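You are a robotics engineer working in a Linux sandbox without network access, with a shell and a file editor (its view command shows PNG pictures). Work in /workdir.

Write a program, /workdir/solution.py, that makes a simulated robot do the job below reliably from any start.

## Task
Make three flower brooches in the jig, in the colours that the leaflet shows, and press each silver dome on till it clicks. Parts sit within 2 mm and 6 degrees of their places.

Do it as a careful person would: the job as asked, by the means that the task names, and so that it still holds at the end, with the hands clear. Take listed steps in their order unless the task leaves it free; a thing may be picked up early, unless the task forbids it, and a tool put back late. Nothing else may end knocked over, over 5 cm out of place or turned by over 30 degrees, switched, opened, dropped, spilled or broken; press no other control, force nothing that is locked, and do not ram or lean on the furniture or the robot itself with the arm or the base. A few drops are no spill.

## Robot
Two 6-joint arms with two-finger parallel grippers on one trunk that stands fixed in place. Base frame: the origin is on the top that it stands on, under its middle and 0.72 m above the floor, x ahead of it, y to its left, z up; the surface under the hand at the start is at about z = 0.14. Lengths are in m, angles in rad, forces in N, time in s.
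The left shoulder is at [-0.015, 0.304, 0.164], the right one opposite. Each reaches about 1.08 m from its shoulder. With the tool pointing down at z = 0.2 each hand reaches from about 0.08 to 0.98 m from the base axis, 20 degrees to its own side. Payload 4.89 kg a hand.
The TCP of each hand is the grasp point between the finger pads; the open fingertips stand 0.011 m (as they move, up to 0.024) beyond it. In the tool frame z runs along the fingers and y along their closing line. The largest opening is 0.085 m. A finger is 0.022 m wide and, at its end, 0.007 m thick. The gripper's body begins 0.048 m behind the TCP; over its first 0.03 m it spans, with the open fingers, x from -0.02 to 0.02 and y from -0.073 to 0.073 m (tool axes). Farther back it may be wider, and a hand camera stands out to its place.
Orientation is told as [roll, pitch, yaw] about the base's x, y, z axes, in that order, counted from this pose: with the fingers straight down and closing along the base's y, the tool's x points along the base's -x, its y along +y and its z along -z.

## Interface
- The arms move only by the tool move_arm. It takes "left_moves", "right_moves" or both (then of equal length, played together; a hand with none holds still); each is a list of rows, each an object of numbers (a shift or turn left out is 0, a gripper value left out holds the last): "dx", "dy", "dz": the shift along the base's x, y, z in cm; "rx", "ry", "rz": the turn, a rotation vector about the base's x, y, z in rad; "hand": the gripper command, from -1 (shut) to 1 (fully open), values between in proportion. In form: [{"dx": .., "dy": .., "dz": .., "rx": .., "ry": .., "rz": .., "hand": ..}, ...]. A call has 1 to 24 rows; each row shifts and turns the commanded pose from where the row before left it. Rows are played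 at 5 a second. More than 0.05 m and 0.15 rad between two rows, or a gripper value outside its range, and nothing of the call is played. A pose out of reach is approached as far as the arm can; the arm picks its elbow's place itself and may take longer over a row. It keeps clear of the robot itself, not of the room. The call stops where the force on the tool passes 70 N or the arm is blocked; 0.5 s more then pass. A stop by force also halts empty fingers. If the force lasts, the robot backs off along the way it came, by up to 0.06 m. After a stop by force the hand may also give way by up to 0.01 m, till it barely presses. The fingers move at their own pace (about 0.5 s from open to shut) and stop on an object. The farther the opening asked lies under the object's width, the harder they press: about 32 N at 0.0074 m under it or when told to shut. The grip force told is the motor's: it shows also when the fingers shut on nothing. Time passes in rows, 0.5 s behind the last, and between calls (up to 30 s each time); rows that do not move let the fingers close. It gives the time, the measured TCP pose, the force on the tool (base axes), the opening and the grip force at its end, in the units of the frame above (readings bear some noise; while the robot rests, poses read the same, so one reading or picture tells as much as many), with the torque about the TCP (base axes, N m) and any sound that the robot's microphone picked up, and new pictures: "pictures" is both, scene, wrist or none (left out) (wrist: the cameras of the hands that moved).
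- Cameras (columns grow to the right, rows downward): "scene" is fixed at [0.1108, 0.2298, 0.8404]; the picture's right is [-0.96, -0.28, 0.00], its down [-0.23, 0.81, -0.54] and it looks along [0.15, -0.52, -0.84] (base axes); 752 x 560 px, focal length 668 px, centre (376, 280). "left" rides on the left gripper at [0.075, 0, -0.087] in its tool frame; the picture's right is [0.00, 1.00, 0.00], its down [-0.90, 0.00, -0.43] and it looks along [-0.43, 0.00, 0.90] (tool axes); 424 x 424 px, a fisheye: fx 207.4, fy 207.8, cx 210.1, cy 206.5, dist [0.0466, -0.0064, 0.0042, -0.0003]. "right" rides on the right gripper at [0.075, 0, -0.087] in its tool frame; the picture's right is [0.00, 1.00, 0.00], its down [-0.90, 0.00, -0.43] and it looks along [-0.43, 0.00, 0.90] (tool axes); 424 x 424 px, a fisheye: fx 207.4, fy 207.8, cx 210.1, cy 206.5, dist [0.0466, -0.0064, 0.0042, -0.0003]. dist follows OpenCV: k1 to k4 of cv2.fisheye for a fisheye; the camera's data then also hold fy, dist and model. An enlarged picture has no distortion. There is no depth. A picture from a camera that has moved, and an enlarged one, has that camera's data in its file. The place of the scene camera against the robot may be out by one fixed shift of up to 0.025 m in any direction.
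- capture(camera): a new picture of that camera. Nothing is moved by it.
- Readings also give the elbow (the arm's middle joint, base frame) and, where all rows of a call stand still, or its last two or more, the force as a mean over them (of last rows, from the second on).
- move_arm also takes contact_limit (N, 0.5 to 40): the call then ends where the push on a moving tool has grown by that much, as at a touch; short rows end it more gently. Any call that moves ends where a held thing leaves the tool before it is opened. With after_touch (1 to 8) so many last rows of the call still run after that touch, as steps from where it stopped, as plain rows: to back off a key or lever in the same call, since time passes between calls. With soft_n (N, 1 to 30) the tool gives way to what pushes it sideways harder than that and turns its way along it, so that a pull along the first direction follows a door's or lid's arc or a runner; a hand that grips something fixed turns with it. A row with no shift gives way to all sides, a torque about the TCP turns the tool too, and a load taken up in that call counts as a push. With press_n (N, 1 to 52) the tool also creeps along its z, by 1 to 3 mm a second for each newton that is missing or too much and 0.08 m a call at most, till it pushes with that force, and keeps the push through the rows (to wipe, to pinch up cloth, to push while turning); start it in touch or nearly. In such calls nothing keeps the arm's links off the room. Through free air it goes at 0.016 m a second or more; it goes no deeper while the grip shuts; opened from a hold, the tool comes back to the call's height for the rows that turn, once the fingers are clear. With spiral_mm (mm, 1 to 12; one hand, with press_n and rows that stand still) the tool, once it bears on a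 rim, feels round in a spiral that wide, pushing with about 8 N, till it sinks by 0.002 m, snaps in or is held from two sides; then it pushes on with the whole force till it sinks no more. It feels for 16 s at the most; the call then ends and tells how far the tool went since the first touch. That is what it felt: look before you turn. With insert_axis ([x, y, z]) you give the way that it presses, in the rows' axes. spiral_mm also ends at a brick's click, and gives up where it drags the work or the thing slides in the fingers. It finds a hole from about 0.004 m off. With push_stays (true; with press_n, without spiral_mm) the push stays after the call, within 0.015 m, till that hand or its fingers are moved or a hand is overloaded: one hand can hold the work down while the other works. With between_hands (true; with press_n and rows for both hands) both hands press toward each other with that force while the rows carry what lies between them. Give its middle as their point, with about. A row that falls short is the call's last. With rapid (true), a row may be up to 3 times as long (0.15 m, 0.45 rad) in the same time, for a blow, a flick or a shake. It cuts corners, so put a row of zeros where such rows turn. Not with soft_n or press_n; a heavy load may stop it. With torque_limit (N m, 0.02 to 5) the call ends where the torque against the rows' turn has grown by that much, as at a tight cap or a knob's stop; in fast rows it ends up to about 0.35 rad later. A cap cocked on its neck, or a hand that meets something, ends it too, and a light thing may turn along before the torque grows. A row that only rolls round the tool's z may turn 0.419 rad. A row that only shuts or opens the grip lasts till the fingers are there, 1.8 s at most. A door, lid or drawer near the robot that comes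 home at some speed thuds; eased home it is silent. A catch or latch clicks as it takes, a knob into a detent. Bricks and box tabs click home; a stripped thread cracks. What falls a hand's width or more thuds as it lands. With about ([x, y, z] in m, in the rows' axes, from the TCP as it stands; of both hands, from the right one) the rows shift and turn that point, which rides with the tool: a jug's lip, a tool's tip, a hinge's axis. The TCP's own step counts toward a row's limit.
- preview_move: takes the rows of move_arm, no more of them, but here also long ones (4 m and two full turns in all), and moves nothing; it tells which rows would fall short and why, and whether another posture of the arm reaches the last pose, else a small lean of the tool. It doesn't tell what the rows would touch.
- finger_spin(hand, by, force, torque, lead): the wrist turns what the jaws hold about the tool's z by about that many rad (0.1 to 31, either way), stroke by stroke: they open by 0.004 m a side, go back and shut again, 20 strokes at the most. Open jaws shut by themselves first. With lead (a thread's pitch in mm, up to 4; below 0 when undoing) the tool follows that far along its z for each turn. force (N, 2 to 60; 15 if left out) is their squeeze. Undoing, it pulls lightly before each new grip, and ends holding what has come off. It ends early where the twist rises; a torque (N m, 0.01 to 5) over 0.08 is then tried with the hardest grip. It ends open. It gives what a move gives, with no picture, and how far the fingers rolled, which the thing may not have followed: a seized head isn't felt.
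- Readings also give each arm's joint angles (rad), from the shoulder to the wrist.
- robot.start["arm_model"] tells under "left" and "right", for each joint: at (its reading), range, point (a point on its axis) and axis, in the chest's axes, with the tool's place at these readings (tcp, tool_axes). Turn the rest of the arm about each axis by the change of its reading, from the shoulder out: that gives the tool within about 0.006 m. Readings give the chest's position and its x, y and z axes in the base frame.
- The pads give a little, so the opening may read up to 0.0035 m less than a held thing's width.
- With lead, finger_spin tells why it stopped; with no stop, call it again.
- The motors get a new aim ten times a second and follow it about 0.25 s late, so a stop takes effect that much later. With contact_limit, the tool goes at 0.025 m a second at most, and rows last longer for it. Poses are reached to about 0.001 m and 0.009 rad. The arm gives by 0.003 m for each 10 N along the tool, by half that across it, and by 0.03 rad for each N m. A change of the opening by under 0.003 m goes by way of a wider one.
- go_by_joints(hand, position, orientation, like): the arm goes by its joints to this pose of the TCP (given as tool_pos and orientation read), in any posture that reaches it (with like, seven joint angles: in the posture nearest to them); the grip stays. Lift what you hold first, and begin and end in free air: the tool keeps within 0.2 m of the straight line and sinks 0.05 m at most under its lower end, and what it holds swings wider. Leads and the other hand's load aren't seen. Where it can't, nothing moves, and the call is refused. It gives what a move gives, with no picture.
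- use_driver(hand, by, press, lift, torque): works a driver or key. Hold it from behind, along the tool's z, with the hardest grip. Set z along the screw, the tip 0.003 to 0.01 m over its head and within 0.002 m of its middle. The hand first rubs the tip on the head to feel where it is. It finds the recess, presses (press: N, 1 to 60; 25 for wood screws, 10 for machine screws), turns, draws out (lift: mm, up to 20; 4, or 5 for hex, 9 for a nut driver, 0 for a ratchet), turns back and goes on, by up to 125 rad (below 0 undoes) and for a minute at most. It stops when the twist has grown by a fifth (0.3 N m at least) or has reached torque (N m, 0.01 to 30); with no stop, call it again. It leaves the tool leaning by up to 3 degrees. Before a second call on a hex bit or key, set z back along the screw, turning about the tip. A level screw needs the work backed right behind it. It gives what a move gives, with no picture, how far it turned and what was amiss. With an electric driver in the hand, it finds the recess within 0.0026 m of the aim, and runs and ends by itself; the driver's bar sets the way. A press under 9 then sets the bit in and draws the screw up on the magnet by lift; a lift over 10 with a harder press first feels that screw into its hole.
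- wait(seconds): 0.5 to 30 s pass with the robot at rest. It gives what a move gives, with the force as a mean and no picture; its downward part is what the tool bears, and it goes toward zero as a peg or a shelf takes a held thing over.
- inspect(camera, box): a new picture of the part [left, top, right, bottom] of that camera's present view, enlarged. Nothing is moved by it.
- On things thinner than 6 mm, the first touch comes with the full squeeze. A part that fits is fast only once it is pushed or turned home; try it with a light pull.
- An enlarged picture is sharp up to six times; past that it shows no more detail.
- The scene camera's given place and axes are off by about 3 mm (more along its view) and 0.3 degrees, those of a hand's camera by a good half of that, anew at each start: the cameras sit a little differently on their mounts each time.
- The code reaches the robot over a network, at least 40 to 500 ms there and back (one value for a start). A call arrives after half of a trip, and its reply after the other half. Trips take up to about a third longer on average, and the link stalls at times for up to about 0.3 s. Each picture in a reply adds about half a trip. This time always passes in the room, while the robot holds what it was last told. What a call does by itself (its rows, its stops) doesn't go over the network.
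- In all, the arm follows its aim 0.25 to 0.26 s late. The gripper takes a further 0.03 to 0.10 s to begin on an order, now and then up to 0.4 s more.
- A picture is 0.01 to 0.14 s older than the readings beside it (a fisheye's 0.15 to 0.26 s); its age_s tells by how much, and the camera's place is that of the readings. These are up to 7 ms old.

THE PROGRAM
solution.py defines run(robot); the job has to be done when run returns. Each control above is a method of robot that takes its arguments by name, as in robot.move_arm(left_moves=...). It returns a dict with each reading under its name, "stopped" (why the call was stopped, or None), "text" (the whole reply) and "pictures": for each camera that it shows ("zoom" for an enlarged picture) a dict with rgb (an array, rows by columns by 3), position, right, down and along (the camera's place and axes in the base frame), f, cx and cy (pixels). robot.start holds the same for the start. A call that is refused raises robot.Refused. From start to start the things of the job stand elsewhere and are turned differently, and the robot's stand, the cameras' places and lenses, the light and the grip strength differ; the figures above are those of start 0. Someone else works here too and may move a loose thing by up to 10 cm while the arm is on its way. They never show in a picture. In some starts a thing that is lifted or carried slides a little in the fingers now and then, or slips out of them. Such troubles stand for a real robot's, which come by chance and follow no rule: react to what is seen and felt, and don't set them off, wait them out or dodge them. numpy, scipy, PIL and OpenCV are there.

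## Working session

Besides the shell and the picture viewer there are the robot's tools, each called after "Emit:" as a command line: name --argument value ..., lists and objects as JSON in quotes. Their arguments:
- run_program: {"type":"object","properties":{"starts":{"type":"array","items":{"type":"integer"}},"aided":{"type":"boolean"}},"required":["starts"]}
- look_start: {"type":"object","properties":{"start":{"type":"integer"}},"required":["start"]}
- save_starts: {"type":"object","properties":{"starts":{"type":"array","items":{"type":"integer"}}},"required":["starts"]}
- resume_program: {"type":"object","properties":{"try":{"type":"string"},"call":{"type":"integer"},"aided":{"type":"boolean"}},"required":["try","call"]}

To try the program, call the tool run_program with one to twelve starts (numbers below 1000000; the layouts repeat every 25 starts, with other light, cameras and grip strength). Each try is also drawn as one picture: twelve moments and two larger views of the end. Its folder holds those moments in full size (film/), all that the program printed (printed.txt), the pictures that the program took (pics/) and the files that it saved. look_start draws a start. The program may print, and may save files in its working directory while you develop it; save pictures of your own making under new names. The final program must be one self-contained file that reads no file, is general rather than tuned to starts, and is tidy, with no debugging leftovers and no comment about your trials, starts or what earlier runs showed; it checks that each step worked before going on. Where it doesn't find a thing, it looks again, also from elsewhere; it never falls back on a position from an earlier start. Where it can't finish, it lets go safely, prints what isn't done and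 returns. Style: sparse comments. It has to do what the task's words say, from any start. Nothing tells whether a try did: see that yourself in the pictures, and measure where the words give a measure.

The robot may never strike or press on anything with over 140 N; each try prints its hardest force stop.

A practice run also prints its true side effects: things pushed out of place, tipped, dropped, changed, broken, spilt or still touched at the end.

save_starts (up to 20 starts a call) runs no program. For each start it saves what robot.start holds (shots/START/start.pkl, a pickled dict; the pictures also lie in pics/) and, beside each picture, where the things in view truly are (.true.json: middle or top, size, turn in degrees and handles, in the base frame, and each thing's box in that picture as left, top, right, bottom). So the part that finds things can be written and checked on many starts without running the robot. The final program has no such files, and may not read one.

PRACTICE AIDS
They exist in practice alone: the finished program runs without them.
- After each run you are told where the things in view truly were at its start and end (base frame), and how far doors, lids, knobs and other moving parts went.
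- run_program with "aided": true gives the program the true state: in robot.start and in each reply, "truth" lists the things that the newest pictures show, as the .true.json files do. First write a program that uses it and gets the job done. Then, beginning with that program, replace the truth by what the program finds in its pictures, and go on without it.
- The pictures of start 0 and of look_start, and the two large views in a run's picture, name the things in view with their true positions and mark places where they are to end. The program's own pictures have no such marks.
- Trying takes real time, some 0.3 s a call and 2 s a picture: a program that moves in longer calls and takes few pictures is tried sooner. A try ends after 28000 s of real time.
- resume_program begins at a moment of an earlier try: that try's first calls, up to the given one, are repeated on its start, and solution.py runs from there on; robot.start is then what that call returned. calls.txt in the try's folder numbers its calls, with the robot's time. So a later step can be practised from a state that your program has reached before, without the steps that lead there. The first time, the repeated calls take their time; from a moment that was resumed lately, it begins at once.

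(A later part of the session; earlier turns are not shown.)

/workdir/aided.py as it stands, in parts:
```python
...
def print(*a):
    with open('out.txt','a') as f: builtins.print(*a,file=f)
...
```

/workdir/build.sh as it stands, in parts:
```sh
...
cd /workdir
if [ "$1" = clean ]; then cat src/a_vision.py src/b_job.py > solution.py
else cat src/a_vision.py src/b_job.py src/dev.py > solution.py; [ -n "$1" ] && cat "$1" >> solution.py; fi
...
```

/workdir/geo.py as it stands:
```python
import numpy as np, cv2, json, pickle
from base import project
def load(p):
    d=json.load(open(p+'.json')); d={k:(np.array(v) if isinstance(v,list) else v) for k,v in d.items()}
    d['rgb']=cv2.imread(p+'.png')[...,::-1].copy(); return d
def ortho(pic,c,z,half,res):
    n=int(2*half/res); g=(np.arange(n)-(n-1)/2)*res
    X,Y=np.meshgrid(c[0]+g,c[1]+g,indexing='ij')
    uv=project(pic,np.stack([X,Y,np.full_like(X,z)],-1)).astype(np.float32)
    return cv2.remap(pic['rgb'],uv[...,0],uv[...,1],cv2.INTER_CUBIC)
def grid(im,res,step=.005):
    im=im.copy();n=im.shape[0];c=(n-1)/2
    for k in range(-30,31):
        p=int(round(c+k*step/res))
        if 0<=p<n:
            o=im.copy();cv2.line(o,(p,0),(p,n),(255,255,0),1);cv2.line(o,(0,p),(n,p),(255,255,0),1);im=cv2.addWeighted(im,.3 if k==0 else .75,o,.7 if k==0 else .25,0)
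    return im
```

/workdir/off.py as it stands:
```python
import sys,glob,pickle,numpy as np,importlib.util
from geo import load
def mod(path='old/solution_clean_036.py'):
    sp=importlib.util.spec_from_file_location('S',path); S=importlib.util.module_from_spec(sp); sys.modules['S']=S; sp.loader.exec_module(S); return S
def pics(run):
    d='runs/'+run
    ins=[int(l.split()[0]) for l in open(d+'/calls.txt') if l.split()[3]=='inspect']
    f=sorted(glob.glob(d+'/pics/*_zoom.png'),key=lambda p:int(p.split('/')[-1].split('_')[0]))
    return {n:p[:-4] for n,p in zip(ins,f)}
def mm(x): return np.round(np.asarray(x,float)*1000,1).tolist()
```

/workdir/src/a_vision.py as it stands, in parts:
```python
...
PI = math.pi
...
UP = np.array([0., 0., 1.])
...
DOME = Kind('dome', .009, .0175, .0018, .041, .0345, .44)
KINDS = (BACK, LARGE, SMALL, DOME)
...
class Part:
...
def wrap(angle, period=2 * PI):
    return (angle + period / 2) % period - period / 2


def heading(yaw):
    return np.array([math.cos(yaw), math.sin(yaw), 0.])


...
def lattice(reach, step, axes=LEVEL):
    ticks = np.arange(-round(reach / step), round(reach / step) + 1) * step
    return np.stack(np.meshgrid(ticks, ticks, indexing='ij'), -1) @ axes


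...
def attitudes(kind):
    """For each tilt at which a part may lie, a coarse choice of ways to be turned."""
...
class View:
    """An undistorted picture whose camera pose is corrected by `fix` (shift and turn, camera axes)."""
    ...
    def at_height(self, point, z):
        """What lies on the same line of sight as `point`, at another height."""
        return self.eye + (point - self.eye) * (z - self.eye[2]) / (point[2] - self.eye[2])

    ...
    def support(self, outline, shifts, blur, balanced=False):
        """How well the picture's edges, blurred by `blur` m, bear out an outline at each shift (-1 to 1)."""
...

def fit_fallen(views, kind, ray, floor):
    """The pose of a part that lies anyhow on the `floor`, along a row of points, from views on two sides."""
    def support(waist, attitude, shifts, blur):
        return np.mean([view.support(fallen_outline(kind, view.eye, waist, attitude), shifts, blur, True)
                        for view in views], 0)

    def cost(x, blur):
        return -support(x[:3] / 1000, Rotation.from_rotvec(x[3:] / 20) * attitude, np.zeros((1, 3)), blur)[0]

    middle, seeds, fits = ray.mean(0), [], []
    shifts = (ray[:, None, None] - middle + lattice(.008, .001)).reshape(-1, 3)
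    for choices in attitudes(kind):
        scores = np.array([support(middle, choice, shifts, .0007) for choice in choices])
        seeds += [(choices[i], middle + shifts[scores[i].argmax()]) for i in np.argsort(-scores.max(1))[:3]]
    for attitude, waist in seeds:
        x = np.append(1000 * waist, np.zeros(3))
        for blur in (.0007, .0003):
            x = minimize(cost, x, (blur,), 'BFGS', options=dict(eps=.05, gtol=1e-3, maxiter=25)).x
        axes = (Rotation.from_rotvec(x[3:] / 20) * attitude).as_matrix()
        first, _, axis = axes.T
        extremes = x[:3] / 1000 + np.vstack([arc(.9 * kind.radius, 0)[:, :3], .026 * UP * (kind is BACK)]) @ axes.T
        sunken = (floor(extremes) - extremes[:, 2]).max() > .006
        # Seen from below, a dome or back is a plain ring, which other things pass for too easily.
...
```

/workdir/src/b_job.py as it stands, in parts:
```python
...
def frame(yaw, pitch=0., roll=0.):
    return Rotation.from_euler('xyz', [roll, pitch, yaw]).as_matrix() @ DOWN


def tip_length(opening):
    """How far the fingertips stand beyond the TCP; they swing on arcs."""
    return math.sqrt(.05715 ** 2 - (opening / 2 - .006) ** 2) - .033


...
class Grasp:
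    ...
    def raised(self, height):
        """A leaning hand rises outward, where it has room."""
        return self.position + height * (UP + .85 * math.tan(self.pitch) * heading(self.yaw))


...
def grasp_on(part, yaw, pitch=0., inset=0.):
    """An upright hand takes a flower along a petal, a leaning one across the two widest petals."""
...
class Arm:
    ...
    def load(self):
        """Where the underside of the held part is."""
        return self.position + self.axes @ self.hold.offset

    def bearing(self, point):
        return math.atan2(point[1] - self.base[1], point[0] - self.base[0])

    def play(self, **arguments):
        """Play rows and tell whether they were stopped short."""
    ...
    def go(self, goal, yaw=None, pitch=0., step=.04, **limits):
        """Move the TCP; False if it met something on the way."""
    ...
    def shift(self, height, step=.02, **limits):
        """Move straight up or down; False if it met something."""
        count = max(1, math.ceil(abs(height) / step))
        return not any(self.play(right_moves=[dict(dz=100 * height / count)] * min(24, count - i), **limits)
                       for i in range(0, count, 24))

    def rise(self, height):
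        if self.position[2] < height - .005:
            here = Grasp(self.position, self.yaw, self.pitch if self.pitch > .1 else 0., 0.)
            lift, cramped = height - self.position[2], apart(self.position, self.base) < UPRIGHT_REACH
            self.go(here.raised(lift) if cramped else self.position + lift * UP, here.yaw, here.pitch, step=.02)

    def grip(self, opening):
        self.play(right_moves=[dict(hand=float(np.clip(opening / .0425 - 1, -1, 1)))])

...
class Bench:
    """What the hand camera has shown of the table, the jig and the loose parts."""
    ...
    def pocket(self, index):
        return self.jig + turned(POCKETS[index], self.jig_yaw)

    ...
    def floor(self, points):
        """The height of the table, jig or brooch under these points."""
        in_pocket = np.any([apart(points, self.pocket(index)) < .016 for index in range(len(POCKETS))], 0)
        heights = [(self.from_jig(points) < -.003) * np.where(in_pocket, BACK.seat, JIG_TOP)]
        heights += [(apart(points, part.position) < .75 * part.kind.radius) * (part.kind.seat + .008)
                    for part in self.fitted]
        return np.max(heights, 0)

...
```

```bash
cd /workdir && cp src/a_vision.py old/a_vision_036.py && cp src/b_job.py old/b_job_036.py && python - <<'EOF'
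s=open('src/a_vision.py').read()
s=s.replace('''def fit_fallen(views, kind, ray, floor):
    """The pose of a part that lies anyhow on the `floor`, along a row of points, from views on two sides."""''','''def fit_fallen(views, kind, spots, floor):
    """The pose of a part that lies anyhow on the `floor`, its waist near one of the spots, from views on two sides."""''')
s=s.replace('''    middle, seeds, fits = ray.mean(0), [], []
    shifts = (ray[:, None, None] - middle + lattice(.008, .001)).reshape(-1, 3)
    for choices in attitudes(kind):
        scores = np.array([support(middle, choice, shifts, .0007) for choice in choices])
        seeds += [(choices[i], middle + shifts[scores[i].argmax()]) for i in np.argsort(-scores.max(1))[:3]]
''','''    middle, seeds, fits = spots.mean(0), [], []
    for choices in attitudes(kind):
        scores = np.array([support(middle, choice, spots - middle, .0007) for choice in choices])
        seeds += [(choices[i], spots[scores[i].argmax()]) for i in np.argsort(-scores.max(1))[:3]]
''')
open('src/a_vision.py','w').write(s)
EOF
cat src/a_vision.py src/b_job.py > /tmp/new.py
cat > t33.py <<'EOF'
import os; os.environ['OMP_NUM_THREADS']=os.environ['OPENBLAS_NUM_THREADS']='1'
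from off import *
import time,cv2; cv2.setNumThreads(1)
mode=sys.argv[1]; S=mod('old/solution_clean_036.py' if mode=='old' else '/tmp/new.py')
D=pickle.load(open('fset.pkl','rb')); R={}
for d in D:
    kind=S.BACK if d['kind']=='back' else S.DOME
    b=S.Bench.__new__(S.Bench); b.jig,b.jig_yaw,b.stacks,b.parts=d['jig'],d['jy'],[[],[],[]],[]
    if kind is S.DOME and d['name'][0]=='A': b.stacks=[[S.Part(k,b.pocket(i)+k.seat*S.UP,0,1) for k in S.KINDS[:3]] for i in range(3)]
    wide=S.View(d['pics'][0],d['fix']); V=[S.View(p,d['fix']) for p in d['pics'][1:]]
    ray=np.array([wide.at_height(d['guess'],z) for z in np.arange(.004,.046,.002)]); t=time.time()
    if mode=='old': p=S.fit_fallen(V,kind,ray,b.floor); n=0
    else:
        spots=(ray[:,None,None]+S.lattice(.018,.0012)).reshape(-1,3); h=spots[:,2]-b.floor(spots)
        spots=spots[(h>.001)&(h<kind.radius+.004)]; n=len(spots); p=S.fit_fallen(V,kind,spots,b.floor)
    mid=p.position+p.axis*(.0155 if kind is S.BACK else .0065)
    print('%-6s %-4s %d err %5.1f tilt %3.0f/%3.0f s %.2f n %d t %.0f'%(d['name'],d['kind'],d['pos'],1000*np.linalg.norm(mid-d['middle']),np.degrees(np.arccos(p.axis[2])),d['tilt'],p.score,n,time.time()-t),flush=True)
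EOF
(python t33.py old > /tmp/f_old.txt 2>&1 &); timeout 560 python t33.py new > /tmp/f_new.txt 2>&1; paste /tmp/f_old.txt <(cut -c14- /tmp/f_new.txt)
```

```text
A9     back 1 err   0.1 tilt 116/116 s 0.59 n 0 t 12	 err   0.1 tilt 116/116 s 0.59 n 5766 t 11
A13    back 1 err   0.1 tilt  91/ 91 s 0.51 n 0 t 13	 err   0.2 tilt  91/ 91 s 0.51 n 5766 t 12
A100   back 1 err   0.0 tilt 116/116 s 0.51 n 0 t 13	 err   0.1 tilt 116/116 s 0.51 n 5766 t 12
A101   back 1 err  18.7 tilt   2/112 s 0.26 n 0 t 12	 err   0.3 tilt 111/112 s 0.52 n 5766 t 11
A117   back 1 err   0.1 tilt  95/ 95 s 0.61 n 0 t 12	 err   0.1 tilt  95/ 95 s 0.61 n 7126 t 14
A118   back 1 err   0.0 tilt  91/ 91 s 0.54 n 0 t 11	 err   0.1 tilt  91/ 91 s 0.54 n 5766 t 11
A119   back 1 err   0.1 tilt  91/ 90 s 0.54 n 0 t 10	 err   0.3 tilt  91/ 90 s 0.54 n 6726 t 10
A0     dome 1 err   7.2 tilt 134/138 s 0.40 n 0 t 14	 err   0.3 tilt 136/138 s 0.66 n 6158 t 13
A10    dome 1 err   0.1 tilt 153/154 s 0.46 n 0 t 14	 err   0.1 tilt 153/154 s 0.46 n 5261 t 14
A11    dome 1 err   0.4 tilt 178/177 s 0.59 n 0 t 14	 err   0.3 tilt 178/177 s 0.59 n 4805 t 13
A16    dome 1 err   0.1 tilt 163/163 s 0.63 n 0 t 14	 err   0.1 tilt 163/163 s 0.64 n 5091 t 12
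A19    dome 1 err   0.1 tilt 136/136 s 0.60 n 0 t 14	 err   0.0 tilt 136/136 s 0.60 n 4805 t 13
A20    dome 1 err   0.1 tilt 136/136 s 0.57 n 0 t 15	 err   0.1 tilt 136/136 s 0.57 n 4805 t 14
A21    dome 1 err   2.9 tilt 119/136 s 0.47 n 0 t 15	 err   0.4 tilt 135/136 s 0.48 n 4805 t 13
A86    dome 1 err   0.1 tilt 135/135 s 0.45 n 0 t 16	 err   0.1 tilt 135/135 s 0.45 n 4805 t 15
A92    dome 1 err   0.0 tilt 135/135 s 0.54 n 0 t 16	 err   0.1 tilt 135/135 s 0.54 n 4805 t 14
A109   dome 1 err   1.2 tilt 128/135 s 0.53 n 0 t 15	 err   0.3 tilt 134/135 s 0.63 n 4805 t 13
A111   dome 1 err   0.4 tilt 135/134 s 0.50 n 0 t 15	 err   0.3 tilt 135/134 s 0.50 n 5188 t 14
A112   dome 1 err   0.1 tilt 135/136 s 0.54 n 0 t 15	 err   0.1 tilt 135/136 s 0.54 n 4805 t 15
A120   dome 1 err   0.0 tilt 132/132 s 0.52 n 0 t 13	 err   0.2 tilt 131/132 s 0.51 n 5301 t 14
A124   dome 1 err   0.2 tilt  92/ 90 s 0.46 n 0 t 13	 err   0.3 tilt  91/ 90 s 0.43 n 4805 t 13
A125   dome 1 err   0.0 tilt 162/162 s 0.64 n 0 t 16	 err   0.0 tilt 162/162 s 0.64 n 5720 t 13
A14    back 0 err  19.2 tilt  24/132 s 0.41 n 0 t 11	 err  19.2 tilt  24/132 s 0.41 n 7130 t 12
A44    back 0 err  21.5 tilt  23/132 s 0.43 n 0 t 10	 err  21.3 tilt  23/132 s 0.42 n 6727 t 12
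A45    back 0 err  19.9 tilt  24/134 s 0.41 n 0 t 10	 err  21.1 tilt  24/134 s 0.41 n 6741 t 10
A46    back 0 err  21.4 tilt  24/133 s 0.40 n 0 t 11	 err  21.4 tilt  22/133 s 0.41 n 7132 t 11
A15    dome 0 err   6.6 tilt  68/ 98 s 0.23 n 0 t 16	 err   9.2 tilt 114/ 98 s 0.25 n 5569 t 13
A23    dome 0 err   4.1 tilt 179/ 98 s 0.15 n 0 t 16	 err   4.0 tilt 132/ 98 s 0.22 n 6097 t 16
A36    dome 0 err   0.6 tilt  42/ 39 s -0.55 n 0 t 17	 err  23.4 tilt  93/ 39 s 0.41 n 7266 t 16
A47    dome 0 err   3.6 tilt 178/ 98 s 0.14 n 0 t 15	 err   6.9 tilt 110/ 98 s 0.27 n 6064 t 17
A57    dome 0 err   0.6 tilt  37/ 41 s -0.53 n 0 t 16	 err  16.9 tilt  94/ 41 s 0.38 n 5801 t 14
A69    dome 0 err  20.0 tilt  94/ 43 s 0.24 n 0 t 15	 err  23.7 tilt  93/ 43 s 0.36 n 5636 t 16
A93    dome 0 err   0.3 tilt  50/ 49 s -0.52 n 0 t 14	 err  21.1 tilt 114/ 49 s 0.34 n 5651 t 16
A95    dome 0 err  14.4 tilt 115/ 48 s 0.37 n 0 t 14	 err  18.9 tilt  91/ 48 s 0.37 n 5561 t 13
A102   dome 0 err   0.6 tilt  46/ 46 s -0.50 n 0 t 14	 err  22.9 tilt  28/ 46 s 0.37 n 5217 t 12
A103   dome 0 err  24.5 tilt  92/ 44 s 0.18 n 0 t 14	 err  23.4 tilt  35/ 44 s 0.38 n 5464 t 14
A105   dome 0 err   5.9 tilt 123/ 98 s 0.24 n 0 t 14	 err   8.6 tilt  87/ 98 s 0.28 n 5790 t 14
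A114   dome 0 err   4.4 tilt  29/134 s 0.44 n 0 t 14	 err   0.7 tilt 132/134 s 0.47 n 4805 t 14
15_0   back 1 err   3.0 tilt   0/  0 s 0.70 n 0 t 11	 err   3.1 tilt   0/  0 s 0.70 n 6711 t 12
15_2   dome 1 err   2.6 tilt  90/ 90 s 0.53 n 0 t 15	 err   2.6 tilt  90/ 90 s 0.53 n 4788 t 12
	 err   2.1 tilt 136/135 s 0.57 n 4805 t 13
	 err   4.1 tilt 131/128 s 0.66 n 6671 t 11
```

```bash
cd /workdir && sleep 100; sed -i "s/^for d in D:/for d in D[int(sys.argv[2]) if len(sys.argv)>2 else 0:]:/" t33.py && timeout 400 python t33.py new 42 > /tmp/f_new2.txt 2>&1; paste <(tail -n +43 /tmp/f_old.txt) <(cut -c14- /tmp/f_new2.txt)
```

```text
15_5   back 1 err   1.7 tilt  91/ 90 s 0.57 n 0 t 12	 err   1.7 tilt  91/ 90 s 0.57 n 5766 t 11
21_0   dome 1 err   1.2 tilt 134/135 s 0.69 n 0 t 13	 err   1.1 tilt 134/135 s 0.69 n 4805 t 14
21_1   back 1 err   1.7 tilt  91/ 90 s 0.59 n 0 t 10	 err   1.6 tilt  91/ 90 s 0.59 n 6727 t 11
21_2   back 1 err   1.0 tilt 116/113 s 0.63 n 0 t 10	 err   1.0 tilt 116/113 s 0.63 n 6682 t 11
21_4   dome 1 err   1.0 tilt 134/135 s 0.65 n 0 t 15	 err   1.0 tilt 135/135 s 0.55 n 4805 t 13
21_5   dome 1 err   2.3 tilt 135/135 s 0.55 n 0 t 14	 err   2.4 tilt 135/135 s 0.55 n 4805 t 13
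23_1   dome 1 err   3.8 tilt 125/ 90 s 0.38 n 0 t 15	 err   3.2 tilt 121/ 90 s 0.35 n 5757 t 14
23_2   back 1 err   1.4 tilt  66/ 66 s 0.56 n 0 t 11	 err   1.4 tilt  66/ 66 s 0.56 n 5766 t 11
23_4   dome 1 err   1.3 tilt 179/180 s 0.69 n 0 t 14	 err   1.3 tilt 179/180 s 0.69 n 5765 t 13
3_1    dome 1 err   2.0 tilt 134/135 s 0.69 n 0 t 14	 err   2.0 tilt 135/135 s 0.60 n 4805 t 14
3_2    dome 1 err   1.4 tilt 178/180 s 0.70 n 0 t 15	 err   1.4 tilt 177/180 s 0.70 n 4805 t 13
3_3    dome 1 err   2.1 tilt 136/136 s 0.53 n 0 t 14	 err   2.1 tilt 136/136 s 0.53 n 5115 t 15
3_5    back 1 err   0.8 tilt   0/  0 s 0.62 n 0 t 11	 err   0.8 tilt   0/  0 s 0.62 n 7312 t 13
8023   back 1 err   4.8 tilt 116/112 s 0.37 n 0 t 11	 err   5.3 tilt 113/112 s 0.57 n 7315 t 11
```

```bash
cd /workdir && python - <<'EOF'
import pickle,glob,numpy as np
f=sorted(glob.glob('shots/*/start.pkl'))[0]; s=pickle.load(open(f,'rb'))
print(f, s['arm_model']['right']['point'][0], s['arm_model']['left']['point'][0], s['chest position'])
print({k:(v if k!='rgb' else v.shape) for k,v in s['pictures']['right'].items()})
EOF
cat > solution.py <<'EOF'
import numpy as np
def show(r,tag):
    T=r.get('truth') or []
    T=T['things'] if isinstance(T,dict) else T
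    print(tag, r.get('t'), r.get('right_tool_pos'), r.get('right_orientation'), r.get('right_ft_force'), r.get('right_grip_width'), r.get('stopped'), [(t['centre'],t['yaw']) for t in T if 'small' in t['name']])
def run(robot):
    show(robot.start,'start')
    show(robot.capture(camera='right'),'cap')
    show(robot.wait(seconds=.5),'wait')
EOF
```

```text
shots/0/start.pkl [0.06, -0.42, 0.0] [0.06, 0.42, 0.0] [0.0001, 0.0, 0.1641]
{'position': array([ 0.2369, -0.7862,  0.3636]), 'right': array([9.e-04, 1.e+00, 2.e-04]), 'down': array([ 9.022e-01, -9.000e-04,  4.314e-01]), 'along': array([ 4.314e-01, -3.000e-04, -9.022e-01]), 'f': 207.4, 'cx': 210.1, 'cy': 206.5, 'fy': 207.8, 'dist': array([ 0.0466, -0.0064,  0.0042, -0.0003]), 'model': 'fisheye', 'age_s': 0.213, 'rgb': (424, 424, 3)}
```

Emit:
resume_program --try "037_start8418" --call 242 --aided true

```text
start 8418: the program ran to its end; ended at 401 s after 2 calls; force stops 0; side effects: none; picture: runs/039_start8418/film.png
truly, at the start (base frame, m): brooch back middle [0.484, -0.244, 0.016], turned -73.0 degrees; large flower button middle [0.242, -0.097, 0.004], turned -168.0 degrees; small flower button middle [0.243, -0.467, 0.004], turned 75.0 degrees; brooch back middle [0.304, -0.002, 0.016], turned -14.0 degrees; large flower button middle [0.483, -0.409, 0.004], turned -25.0 degrees; small flower button middle [0.125, -0.315, 0.004], turned -8.0 degrees; brooch back middle [0.317, -0.42, 0.016], turned 89.0 degrees; large flower button middle [0.381, -0.04, 0.004], turned -8.0 degrees; small flower button middle [0.187, -0.346, 0.004], turned 60.0 degrees; centre dome middle [0.447, -0.061, 0.006], turned -102.0 degrees; centre dome middle [0.165, -0.455, 0.006], turned 90.0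 degrees; centre dome middle [0.161, -0.257, 0.006], turned 133.0 degrees; top chest drawer middle [0.473, -0.87, 0.014], slid to 0.0 (shut 0.0, open 0.313); hand vacuum middle [0.63, -0.869, 0.216], turned -86.0 degrees; thumb nut middle [0.41, 0.1, 0.008], turned -180.0 degrees; thumb nut middle [0.335, 0.1, 0.008], turned -180.0 degrees
truly, at the end (base frame, m): brooch back middle [0.335, -0.254, 0.026], turned -79.0 degrees; large flower button middle [0.333, -0.179, 0.023], turned 126.0 degrees; small flower button middle [0.243, -0.467, 0.004], turned 75.0 degrees; brooch back middle [0.334, -0.18, 0.026], turned -74.0 degrees; large flower button middle [0.335, -0.255, 0.023], turned -89.0 degrees; small flower button middle [0.125, -0.315, 0.004], turned -8.0 degrees; brooch back middle [0.334, -0.33, 0.026], turned 84.0 degrees; large flower button middle [0.334, -0.331, 0.023], turned -90.0 degrees; small flower button middle [0.128, -0.372, 0.004], turned 68.0 degrees; centre dome middle [0.447, -0.061, 0.006], turned -102.0 degrees; centre dome middle [0.165, -0.455, 0.006], turned 90.0 degrees; centre dome middle [0.161, -0.257, 0.006], turned 133.0 degrees; brooch jig middle [0.327, -0.255, 0.008], turned -90.0 degrees; press bridge middle [0.42, 0.525, 0.01], turned -90.0 degrees; ram plate middle [0.335, 0.525, 0.006], turned -90.0 degrees; die spring middle [0.25, 0.475, 0.026], turned -90.0 degrees
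truly, parts that move: top chest drawer slides from 0 (shut) to 313 (open) mm: 0 at the start, 0 to 0 on the way, 0 at the end
start 398.7 [0.1925, -0.3381, 0.0288] [-0.003, 0.616, 1.044] [0.1, -0.2, -0.5] 0.0509 None [([0.243, -0.467, 0.004], 75.0), ([0.125, -0.315, 0.004], -8.0), ([0.128, -0.372, 0.004], 68.0)]
cap None None None None None None [([0.243, -0.467, 0.004], 75.0), ([0.125, -0.315, 0.004], -8.0), ([0.128, -0.372, 0.004], 68.0)]
wait 401.1 [0.1925, -0.338, 0.029] [-0.005, 0.616, 1.044] [0.4, 0.4, 0.1] 0.0509 None [([0.243, -0.467, 0.004], 75.0), ([0.125, -0.315, 0.004], -8.0), ([0.128, -0.372, 0.004], 68.0)]
```

```bash
cd /workdir && cat > src/resume.py <<'EOF'


# ---- harness for resumed tries ----
class _Resumed:
    def __init__(s, robot):
        s._r = robot; s.Refused = robot.Refused
        r = dict(robot.wait(seconds=.5))
        r['pictures'] = robot.capture(camera='right')['pictures']
        r['arm_model'] = {'right': {'point': [[.06, -.42, 0.]]}, 'left': {'point': [[.06, .42, 0.]]}}
        s.start = r
    def __getattr__(s, name): return getattr(s._r, name)
EOF
cat > /tmp/probe.py <<'EOF'

def run(robot):
    robot=_Resumed(robot); arm=Arm(robot); arm.rise(.16)
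    p=np.array([.128,-.372,0]); b=arm.bearing(p); print('base',arm.base,b)
    arm.grip(.049)
    arm.go(p+.15*heading(b)+.1*UP,b,.7)
    why={}
    for pitch in (35,45,52,60,68,75):
        row=[]
        for swing in (-60,-40,-20,0,20,40,60,80):
            best=None
            for d in (.083,.093,.103,.115,.13):
                part=Part(DOME,arm.base+d*heading(b),0,1); g=grasp_on(part,b+math.radians(swing),math.radians(pitch))
                rows=arm.rows([(g.raised(.03),frame(g.yaw,g.pitch)),(g.position,frame(g.yaw,g.pitch))])
                t=robot.preview_move(right_moves=rows)['text']
                if 'fall short' not in t: best=d; break
                if d==.083 and swing in(0,40): why[pitch,swing]=t[:330]
            row.append(best)
        print(pitch,row)
    for k,v in why.items(): print(k,v.replace('\n',' '))
EOF
cat src/a_vision.py src/b_job.py src/resume.py /tmp/probe.py > solution.py
```

```text
(no output)
```

Emit:
resume_program --try "037_start8418" --call 242 --aided true

```text
start 8418: the program ran to its end; ended at 502 s after 193 calls; force stops 0; side effects: none; picture: runs/040_start8418/film.png
truly, at the start (base frame, m): brooch back middle [0.484, -0.244, 0.016], turned -73.0 degrees; large flower button middle [0.242, -0.097, 0.004], turned -168.0 degrees; small flower button middle [0.243, -0.467, 0.004], turned 75.0 degrees; brooch back middle [0.304, -0.002, 0.016], turned -14.0 degrees; large flower button middle [0.483, -0.409, 0.004], turned -25.0 degrees; small flower button middle [0.125, -0.315, 0.004], turned -8.0 degrees; brooch back middle [0.317, -0.42, 0.016], turned 89.0 degrees; large flower button middle [0.381, -0.04, 0.004], turned -8.0 degrees; small flower button middle [0.187, -0.346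, 0.004], turned 60.0 degrees; centre dome middle [0.447, -0.061, 0.006], turned -102.0 degrees; centre dome middle [0.165, -0.455, 0.006], turned 90.0 degrees; centre dome middle [0.161, -0.257, 0.006], turned 133.0 degrees; top chest drawer middle [0.473, -0.87, 0.014], slid to 0.0 (shut 0.0, open 0.313); hand vacuum middle [0.63, -0.869, 0.216], turned -86.0 degrees; thumb nut middle [0.41, 0.1, 0.008], turned -180.0 degrees; thumb nut middle [0.335, 0.1, 0.008], turned -180.0 degrees
truly, at the end (base frame, m): brooch back middle [0.335, -0.254, 0.026], turned -79.0 degrees; large flower button middle [0.333, -0.179, 0.023], turned 126.0 degrees; small flower button middle [0.243, -0.467, 0.004], turned 75.0 degrees; brooch back middle [0.334, -0.18, 0.026], turned -74.0 degrees; large flower button middle [0.335, -0.255, 0.023], turned -89.0 degrees; small flower button middle [0.125, -0.315, 0.004], turned -8.0 degrees; large flower button middle [0.334, -0.331, 0.023], turned -90.0 degrees; small flower button middle [0.128, -0.372, 0.004], turned 68.0 degrees; centre dome middle [0.447, -0.061, 0.006], turned -102.0 degrees; centre dome middle [0.165, -0.455, 0.006], turned 90.0 degrees; centre dome middle [0.161, -0.257, 0.006], turned 133.0 degrees; brooch jig middle [0.327, -0.255, 0.008], turned -90.0 degrees; press bridge middle [0.42, 0.525, 0.01], turned -90.0 degrees; ram plate middle [0.335, 0.525, 0.006], turned -90.0 degrees; die spring middle [0.25, 0.475, 0.026], turned -90.0 degrees; press leaflet middle [0.619, 0.345, 0.133], turned -90.0 degrees
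truly, parts that move: top chest drawer slides from 0 (shut) to 313 (open) mm: 0 at the start, 0 to 0 on the way, 0 at the end
base [ 0.0601 -0.4201  0.    ] 0.6163377987534626
35 [None, None, 0.13, 0.115, 0.13, 0.13, None, None]
45 [None, 0.13, 0.103, 0.103, 0.115, 0.13, None, None]
52 [None, 0.115, 0.103, 0.103, 0.115, 0.13, 0.13, None]
60 [0.13, 0.103, 0.093, 0.103, 0.103, 0.13, 0.13, None]
68 [0.115, 0.103, 0.083, 0.093, 0.103, 0.115, 0.13, None]
75 [0.115, 0.093, 0.083, 0.083, 0.093, 0.103, 0.115, None]
(35, 0) right hand would fall short: row 1, 2 (row 1: the arm would meet the robot's body; short by 0.019 m and 0.017 rad; no clear posture reaches the last pose from here)
(35, 40) right hand would fall short: row 1, 2 (row 1: the arm would meet the robot's body; short by 0.036 m and 0.175 rad; no clear posture reaches the last pose from here)
(45, 0) right hand would fall short: row 1, 2 (row 1: the arm would meet the robot's body; short by 0.008 m and 0.0 rad; no clear posture reaches the last pose from here)
(45, 40) right hand would fall short: row 1, 2 (row 1: the arm would meet the robot's body; short by 0.026 m and 0.14 rad; no clear posture reaches the last pose from here)
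(52, 0) right hand would fall short: row 2 (row 2: the arm would meet the robot's body; short by 0.042 m and 0.0 rad; no clear posture reaches the last pose from here)
(52, 40) right hand would fall short: row 1, 2 (row 1: the arm would meet the robot's body; short by 0.018 m and 0.105 rad; no clear posture reaches the last pose from here)
(60, 0) right hand would fall short: row 2 (row 2: the arm would meet the robot's body; short by 0.033 m and 0.0 rad; no clear posture reaches the last pose from here)
(60, 40) right hand would fall short: row 2 (row 2: the arm would meet the robot's body; short by 0.056 m and 0.017 rad; no clear posture reaches the last pose from here)
(68, 0) right hand would fall short: row 2 (row 2: the arm would meet the robot's body; short by 0.026 m and 0.0 rad; no clear posture reaches the last pose from here; it does with the tool turned by [-0.332, 0.227, 0.349] rad about the base axes)
(68, 40) right hand would fall short: row 2 (row 2: the arm would meet the robot's body; short by 0.05 m and 0.0 rad; no clear posture reaches the last pose from here)
(75, 40) right hand would fall short: row 2 (row 2: the arm would meet the robot's body; short by 0.044 m and 0.0 rad; no clear posture reaches the last pose from here; it does with the tool turned by [-0.262, 0.07, 0.0] rad about the base axes)
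```

```bash
cd /workdir && cat > /tmp/probe.py <<'EOF'

def run(robot):
    robot=_Resumed(robot); arm=Arm(robot); arm.rise(.16)
    p=np.array([.128,-.372,0]); b=arm.bearing(p)
    arm.grip(0)
    arm.go(p+.15*heading(b)+.1*UP,b,.7)
    def tip(d,swing,pitch,z=.005):
        yaw=b+swing
        return Grasp(arm.base+d*heading(b)+z*UP-frame(yaw,pitch)@[-.011,0,tip_length(0)],yaw,pitch,0.)
    ok=[]
    for pitch in (45,52,60,66):
        row=[]
        for swing in (-30,-20,-10,0,10):
            lo,hi=.078,.11
            for _ in range(5):
                d=(lo+hi)/2; g=tip(d,math.radians(swing),math.radians(pitch))
                rows=arm.rows([(g.raised(.03),frame(g.yaw,g.pitch)),(g.position,frame(g.yaw,g.pitch))])
                if 'fall short' in robot.preview_move(right_moves=rows)['text']: lo=d
                else: hi=d
            row.append(round(hi,4)); ok.append((hi,swing,pitch))
        print(pitch,row)
    d,swing,pitch=min(o for o in ok if o[2]==60); g=tip(max(d+.001,.088),math.radians(swing),math.radians(pitch))
    def show(t):
        T=robot.capture(camera='right')['truth']; T=T['things'] if isinstance(T,dict) else T
        print(t,np.round(arm.position-g.position,4),arm.reply['right_ft_force'],arm.reply['stopped'],[(t['centre'],t['yaw']) for t in T if 'small' in t['name']])
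    arm.go(g.raised(.04),g.yaw,g.pitch,step=.01,contact_limit=5); show('over')
    arm.go(g.position+.008*UP,g.yaw,g.pitch,step=.004,contact_limit=5); show('near')
    arm.shift(-.011,step=.001,contact_limit=4); show('down')
    arm.play(right_moves=[dict(dx=.4*math.cos(b),dy=.4*math.sin(b))]*10); show('drawn')
    arm.go(g.raised(.08),g.yaw,g.pitch); show('up')
EOF
cat src/a_vision.py src/b_job.py src/resume.py /tmp/probe.py > solution.py
```

```text
(no output)
```

Emit:
resume_program --try "037_start8418" --call 242 --aided true

```text
start 8418: the program ran to its end; ended at 478 s after 115 calls; force stops 0; side effects: none; picture: runs/041_start8418/film.png
truly, at the start (base frame, m): brooch back middle [0.484, -0.244, 0.016], turned -73.0 degrees; large flower button middle [0.242, -0.097, 0.004], turned -168.0 degrees; small flower button middle [0.243, -0.467, 0.004], turned 75.0 degrees; brooch back middle [0.304, -0.002, 0.016], turned -14.0 degrees; large flower button middle [0.483, -0.409, 0.004], turned -25.0 degrees; small flower button middle [0.125, -0.315, 0.004], turned -8.0 degrees; brooch back middle [0.317, -0.42, 0.016], turned 89.0 degrees; large flower button middle [0.381, -0.04, 0.004], turned -8.0 degrees; small flower button middle [0.187, -0.346, 0.004], turned 60.0 degrees; centre dome middle [0.447, -0.061, 0.006], turned -102.0 degrees; centre dome middle [0.165, -0.455, 0.006], turned 90.0 degrees; centre dome middle [0.161, -0.257, 0.006], turned 133.0 degrees; top chest drawer middle [0.473, -0.87, 0.014], slid to 0.0 (shut 0.0, open 0.313); hand vacuum middle [0.63, -0.869, 0.216], turned -86.0 degrees; thumb nut middle [0.41, 0.1, 0.008], turned -180.0 degrees; thumb nut middle [0.335, 0.1, 0.008], turned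 -180.0 degrees
truly, at the end (base frame, m): brooch back middle [0.335, -0.254, 0.026], turned -79.0 degrees; large flower button middle [0.333, -0.179, 0.023], turned 126.0 degrees; small flower button middle [0.243, -0.467, 0.004], turned 75.0 degrees; brooch back middle [0.334, -0.18, 0.026], turned -74.0 degrees; large flower button middle [0.335, -0.255, 0.023], turned -89.0 degrees; small flower button middle [0.125, -0.315, 0.004], turned -8.0 degrees; large flower button middle [0.334, -0.331, 0.023], turned -90.0 degrees; small flower button middle [0.128, -0.372, 0.004], turned 68.0 degrees; centre dome middle [0.447, -0.061, 0.006], turned -102.0 degrees; centre dome middle [0.165, -0.455, 0.006], turned 90.0 degrees; centre dome middle [0.161, -0.257, 0.006], turned 133.0 degrees; brooch jig middle [0.327, -0.255, 0.008], turned -90.0 degrees; press bridge middle [0.42, 0.525, 0.01], turned -90.0 degrees; ram plate middle [0.335, 0.525, 0.006], turned -90.0 degrees; die spring middle [0.25, 0.475, 0.026], turned -90.0 degrees; press leaflet middle [0.619, 0.345, 0.133], turned -90.0 degrees
truly, parts that move: top chest drawer slides from 0 (shut) to 313 (open) mm: 0 at the start, 0 to 0 on the way, 0 at the end
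45 [0.102, 0.104, 0.104, 0.105, 0.105]
52 [0.099, 0.101, 0.103, 0.104, 0.105]
60 [0.095, 0.094, 0.095, 0.096, 0.097]
66 [0.091, 0.09, 0.091, 0.093, 0.093]
over [0.0551 0.0163 0.0411] [0.0, 0.6, 0.5] None [([0.243, -0.467, 0.004], 75.0), ([0.125, -0.315, 0.004], -8.0), ([0.128, -0.372, 0.004], 68.0)]
near [0.0145 0.0028 0.0142] [-0.2, -0.8, 0.0] None [([0.243, -0.467, 0.004], 75.0), ([0.125, -0.315, 0.004], -8.0), ([0.128, -0.372, 0.004], 68.0)]
down [0.0153 0.0024 0.0038] [0.2, -0.4, 0.3] None [([0.243, -0.467, 0.004], 75.0), ([0.125, -0.315, 0.004], -8.0), ([0.128, -0.372, 0.004], 68.0)]
drawn [0.0484 0.0266 0.0041] [-0.7, -0.6, 0.0] None [([0.243, -0.467, 0.004], 75.0), ([0.125, -0.315, 0.004], -8.0), ([0.128, -0.372, 0.004], 68.0)]
up [0.1139 0.0309 0.0783] [0.5, 0.1, 0.2] None [([0.243, -0.467, 0.004], 75.0), ([0.125, -0.315, 0.004], -8.0), ([0.128, -0.372, 0.004], 68.0)]
```

```bash
cd /workdir && cat > /tmp/probe.py <<'EOF'

def run(robot):
    robot=_Resumed(robot); arm=Arm(robot); arm.rise(.2)
    arm.go([.31,-.72,.28],0.)
    r=arm.reply; P0=np.array(r['left_tool_pos']); A0=frame(*r['left_orientation'][::-1])
    def rows(poses):
        out,p,a=[],P0,A0
        for q,c in poses:
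            ch=[*(100*(q-p)),*Rotation.from_matrix(c@a.T).as_rotvec()]; out.append(dict(zip(('dx','dy','dz','rx','ry','rz'),map(float,ch)))); p,a=q,c
        return out
    for b in (.616,1.4,-.3):
      for lean in (10,20,30):
        row=[]
        for swing in (-30,0,30):
            lo,hi=.07,.134; why=''
            for _ in range(4):
                d=(lo+hi)/2; yaw=wrap(b+math.radians(swing)+PI); yaw=yaw-2*PI*(yaw>.5); pitch=-math.radians(lean); F=frame(yaw,pitch)
                g=arm.base+d*heading(b)+.001*UP-F@[.011,0,tip_length(.033)]
                back=-F[:,2]
                t=robot.preview_move(left_moves=rows([(np.array([.35,0,.3]),frame(yaw/2)),(g+.2*back,F),(g+.05*back,F),(g,F)]))['text']
                if 'fall short' in t: lo=d; why=t[20:110]
                else: hi=d
            row.append(round(hi,4))
        print(b,lean,row,why)
EOF
cat src/a_vision.py src/b_job.py src/resume.py /tmp/probe.py > solution.py
```

```text
(no output)
```

Emit:
resume_program --try "037_start8418" --call 242 --aided true

```text
start 8418: the program ran to its end; ended at 463 s after 112 calls; force stops 0; side effects: none; picture: runs/042_start8418/film.png
truly, at the start (base frame, m): brooch back middle [0.484, -0.244, 0.016], turned -73.0 degrees; large flower button middle [0.242, -0.097, 0.004], turned -168.0 degrees; small flower button middle [0.243, -0.467, 0.004], turned 75.0 degrees; brooch back middle [0.304, -0.002, 0.016], turned -14.0 degrees; large flower button middle [0.483, -0.409, 0.004], turned -25.0 degrees; small flower button middle [0.125, -0.315, 0.004], turned -8.0 degrees; brooch back middle [0.317, -0.42, 0.016], turned 89.0 degrees; large flower button middle [0.381, -0.04, 0.004], turned -8.0 degrees; small flower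 button middle [0.187, -0.346, 0.004], turned 60.0 degrees; centre dome middle [0.447, -0.061, 0.006], turned -102.0 degrees; centre dome middle [0.165, -0.455, 0.006], turned 90.0 degrees; centre dome middle [0.161, -0.257, 0.006], turned 133.0 degrees; top chest drawer middle [0.473, -0.87, 0.014], slid to 0.0 (shut 0.0, open 0.313); hand vacuum middle [0.63, -0.869, 0.216], turned -86.0 degrees; thumb nut middle [0.41, 0.1, 0.008], turned -180.0 degrees; thumb nut middle [0.335, 0.1, 0.008], turned -180.0 degrees
truly, at the end (base frame, m): brooch back middle [0.335, -0.254, 0.026], turned -79.0 degrees; large flower button middle [0.333, -0.179, 0.023], turned 126.0 degrees; small flower button middle [0.243, -0.467, 0.004], turned 75.0 degrees; brooch back middle [0.334, -0.18, 0.026], turned -74.0 degrees; large flower button middle [0.335, -0.255, 0.023], turned -89.0 degrees; small flower button middle [0.125, -0.315, 0.004], turned -8.0 degrees; brooch back middle [0.334, -0.33, 0.026], turned 84.0 degrees; large flower button middle [0.334, -0.331, 0.023], turned -90.0 degrees; small flower button middle [0.128, -0.372, 0.004], turned 68.0 degrees; centre dome middle [0.447, -0.061, 0.006], turned -102.0 degrees; centre dome middle [0.165, -0.455, 0.006], turned 90.0 degrees; centre dome middle [0.161, -0.257, 0.006], turned 133.0 degrees; press bridge middle [0.42, 0.525, 0.01], turned -90.0 degrees; ram plate middle [0.335, 0.525, 0.006], turned -90.0 degrees; die spring middle [0.25, 0.475, 0.026], turned -90.0 degrees; press leaflet middle [0.619, 0.345, 0.133], turned -90.0 degrees
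truly, parts that move: top chest drawer slides from 0 (shut) to 313 (open) mm: 0 at the start, 0 to 0 on the way, 0 at the end
0.616 10 [0.134, 0.134, 0.134]  short: row 2, 3, 4 (row 2: the arm would meet the other arm; short by 0.153 m and 0.419 r
0.616 20 [0.134, 0.134, 0.134]  short: row 2, 3, 4 (row 2: the arm would meet the other arm; short by 0.056 m and 0.175 r
0.616 30 [0.134, 0.134, 0.134]  short: row 3, 4 (row 3: the arm would meet the other arm; short by 0.125 m and 0.0 rad; n
1.4 10 [0.134, 0.134, 0.134]  short: row 2, 3, 4 (row 2: the arm would meet the other arm; short by 0.161 m and 0.262 r
1.4 20 [0.134, 0.114, 0.134]  short: row 4 (row 4: the arm would meet the robot's body; short by 0.017 m and 0.0 rad; a
1.4 30 [0.134, 0.102, 0.134]  short: row 2, 3, 4 (row 2: the arm would meet the robot's body; short by 0.008 m and 0.01
-0.3 10 [0.134, 0.134, 0.134]  short: row 2, 3, 4 (row 2: the arm would meet the other arm; short by 0.227 m and 0.698 r
-0.3 20 [0.134, 0.134, 0.134]  short: row 2, 3, 4 (row 2: the arm would meet the other arm; short by 0.131 m and 0.419 r
-0.3 30 [0.134, 0.134, 0.134]  short: row 2, 3, 4 (row 2: the arm would meet the other arm; short by 0.09 m and 0.297 ra
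```

```bash
cd /workdir && cat > /tmp/probe.py <<'EOF'

def run(robot):
    robot=_Resumed(robot); arm=Arm(robot); arm.rise(.16)
    p=np.array([.128,-.372,0]); b=arm.bearing(p)
    arm.grip(0)
    arm.go(p+.15*heading(b)+.1*UP,b,.7)
    C=np.array([(x,y,tip_length(0)) for x in(-.011,.011) for y in(-.007,.007)])
    for pitch in (45,55):
      for roll in (-90,-45,45,90):
        row=[]
        for swing in (-20,10):
            lo,hi=.074,.106; why=''
            F=frame(b+math.radians(swing),math.radians(pitch))@Rotation.from_euler('z',math.radians(roll)).as_matrix()
            c=C@F.T; low=c[c[:,2]<c[:,2].min()+1e-4].mean(0)
            for _ in range(4):
                d=(lo+hi)/2; g=arm.base+d*heading(b)+.008*UP-low
                t=robot.preview_move(right_moves=arm.rows([(g-.06*F[:,2],F),(g,F)]))['text']
                if 'fall short' in t: lo=d; why=t[28:100]
                else: hi=d
            row.append(round(hi,4))
        print(pitch,roll,row,why)
EOF
cat src/a_vision.py src/b_job.py src/resume.py /tmp/probe.py > solution.py
```

```text
(no output)
```

Emit:
resume_program --try "037_start8418" --call 242

```text
start 8418: the program ran to its end; ended at 440 s after 69 calls; force stops 0; side effects: none; picture: runs/043_start8418/film.png
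truly, at the start (base frame, m): brooch back middle [0.484, -0.244, 0.016], turned -73.0 degrees; large flower button middle [0.242, -0.097, 0.004], turned -168.0 degrees; small flower button middle [0.243, -0.467, 0.004], turned 75.0 degrees; brooch back middle [0.304, -0.002, 0.016], turned -14.0 degrees; large flower button middle [0.483, -0.409, 0.004], turned -25.0 degrees; small flower button middle [0.125, -0.315, 0.004], turned -8.0 degrees; brooch back middle [0.317, -0.42, 0.016], turned 89.0 degrees; large flower button middle [0.381, -0.04, 0.004], turned -8.0 degrees; small flower button middle [0.187, -0.346, 0.004], turned 60.0 degrees; centre dome middle [0.447, -0.061, 0.006], turned -102.0 degrees; centre dome middle [0.165, -0.455, 0.006], turned 90.0 degrees; centre dome middle [0.161, -0.257, 0.006], turned 133.0 degrees; top chest drawer middle [0.473, -0.87, 0.014], slid to 0.0 (shut 0.0, open 0.313); hand vacuum middle [0.63, -0.869, 0.216], turned -86.0 degrees; thumb nut middle [0.41, 0.1, 0.008], turned -180.0 degrees; thumb nut middle [0.335, 0.1, 0.008], turned -180.0 degrees
truly, at the end (base frame, m): brooch back middle [0.335, -0.254, 0.026], turned -79.0 degrees; large flower button middle [0.333, -0.179, 0.023], turned 126.0 degrees; small flower button middle [0.243, -0.467, 0.004], turned 75.0 degrees; brooch back middle [0.334, -0.18, 0.026], turned -74.0 degrees; large flower button middle [0.335, -0.255, 0.023], turned -89.0 degrees; small flower button middle [0.125, -0.315, 0.004], turned -8.0 degrees; large flower button middle [0.334, -0.331, 0.023], turned -90.0 degrees; small flower button middle [0.128, -0.372, 0.004], turned 68.0 degrees; centre dome middle [0.447, -0.061, 0.006], turned -102.0 degrees; centre dome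 middle [0.165, -0.455, 0.006], turned 90.0 degrees; centre dome middle [0.161, -0.257, 0.006], turned 133.0 degrees; brooch jig middle [0.327, -0.255, 0.008], turned -90.0 degrees; press bridge middle [0.42, 0.525, 0.01], turned -90.0 degrees; ram plate middle [0.335, 0.525, 0.006], turned -90.0 degrees; die spring middle [0.25, 0.475, 0.026], turned -90.0 degrees; press leaflet middle [0.619, 0.345, 0.133], turned -90.0 degrees
truly, parts that move: top chest drawer slides from 0 (shut) to 313 (open) mm: 0 at the start, 0 to 0 on the way, 0 at the end
45 -90 [0.102, 0.106]  row 2 (row 2: the arm would meet the robot's body; short by 0.007 m and
45 -45 [0.106, 0.106]  row 2 (row 2: the arm would meet the robot's body; short by 0.013 m and
45 45 [0.106, 0.106]  row 2 (row 2: the arm would meet the robot's body; short by 0.02 m and 
45 90 [0.104, 0.104]  row 2 (row 2: the arm would meet the robot's body; short by 0.01 m and 
55 -90 [0.098, 0.102]  row 2 (row 2: the arm would meet the robot's body; short by 0.007 m and
55 -45 [0.106, 0.106]  row 2 (row 2: the arm would meet the robot's body; short by 0.006 m and
55 45 [0.106, 0.106]  row 2 (row 2: the arm would meet the robot's body; short by 0.014 m and
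55 90 [0.1, 0.102]  row 2 (row 2: the arm would meet the robot's body; short by 0.004 m and
```

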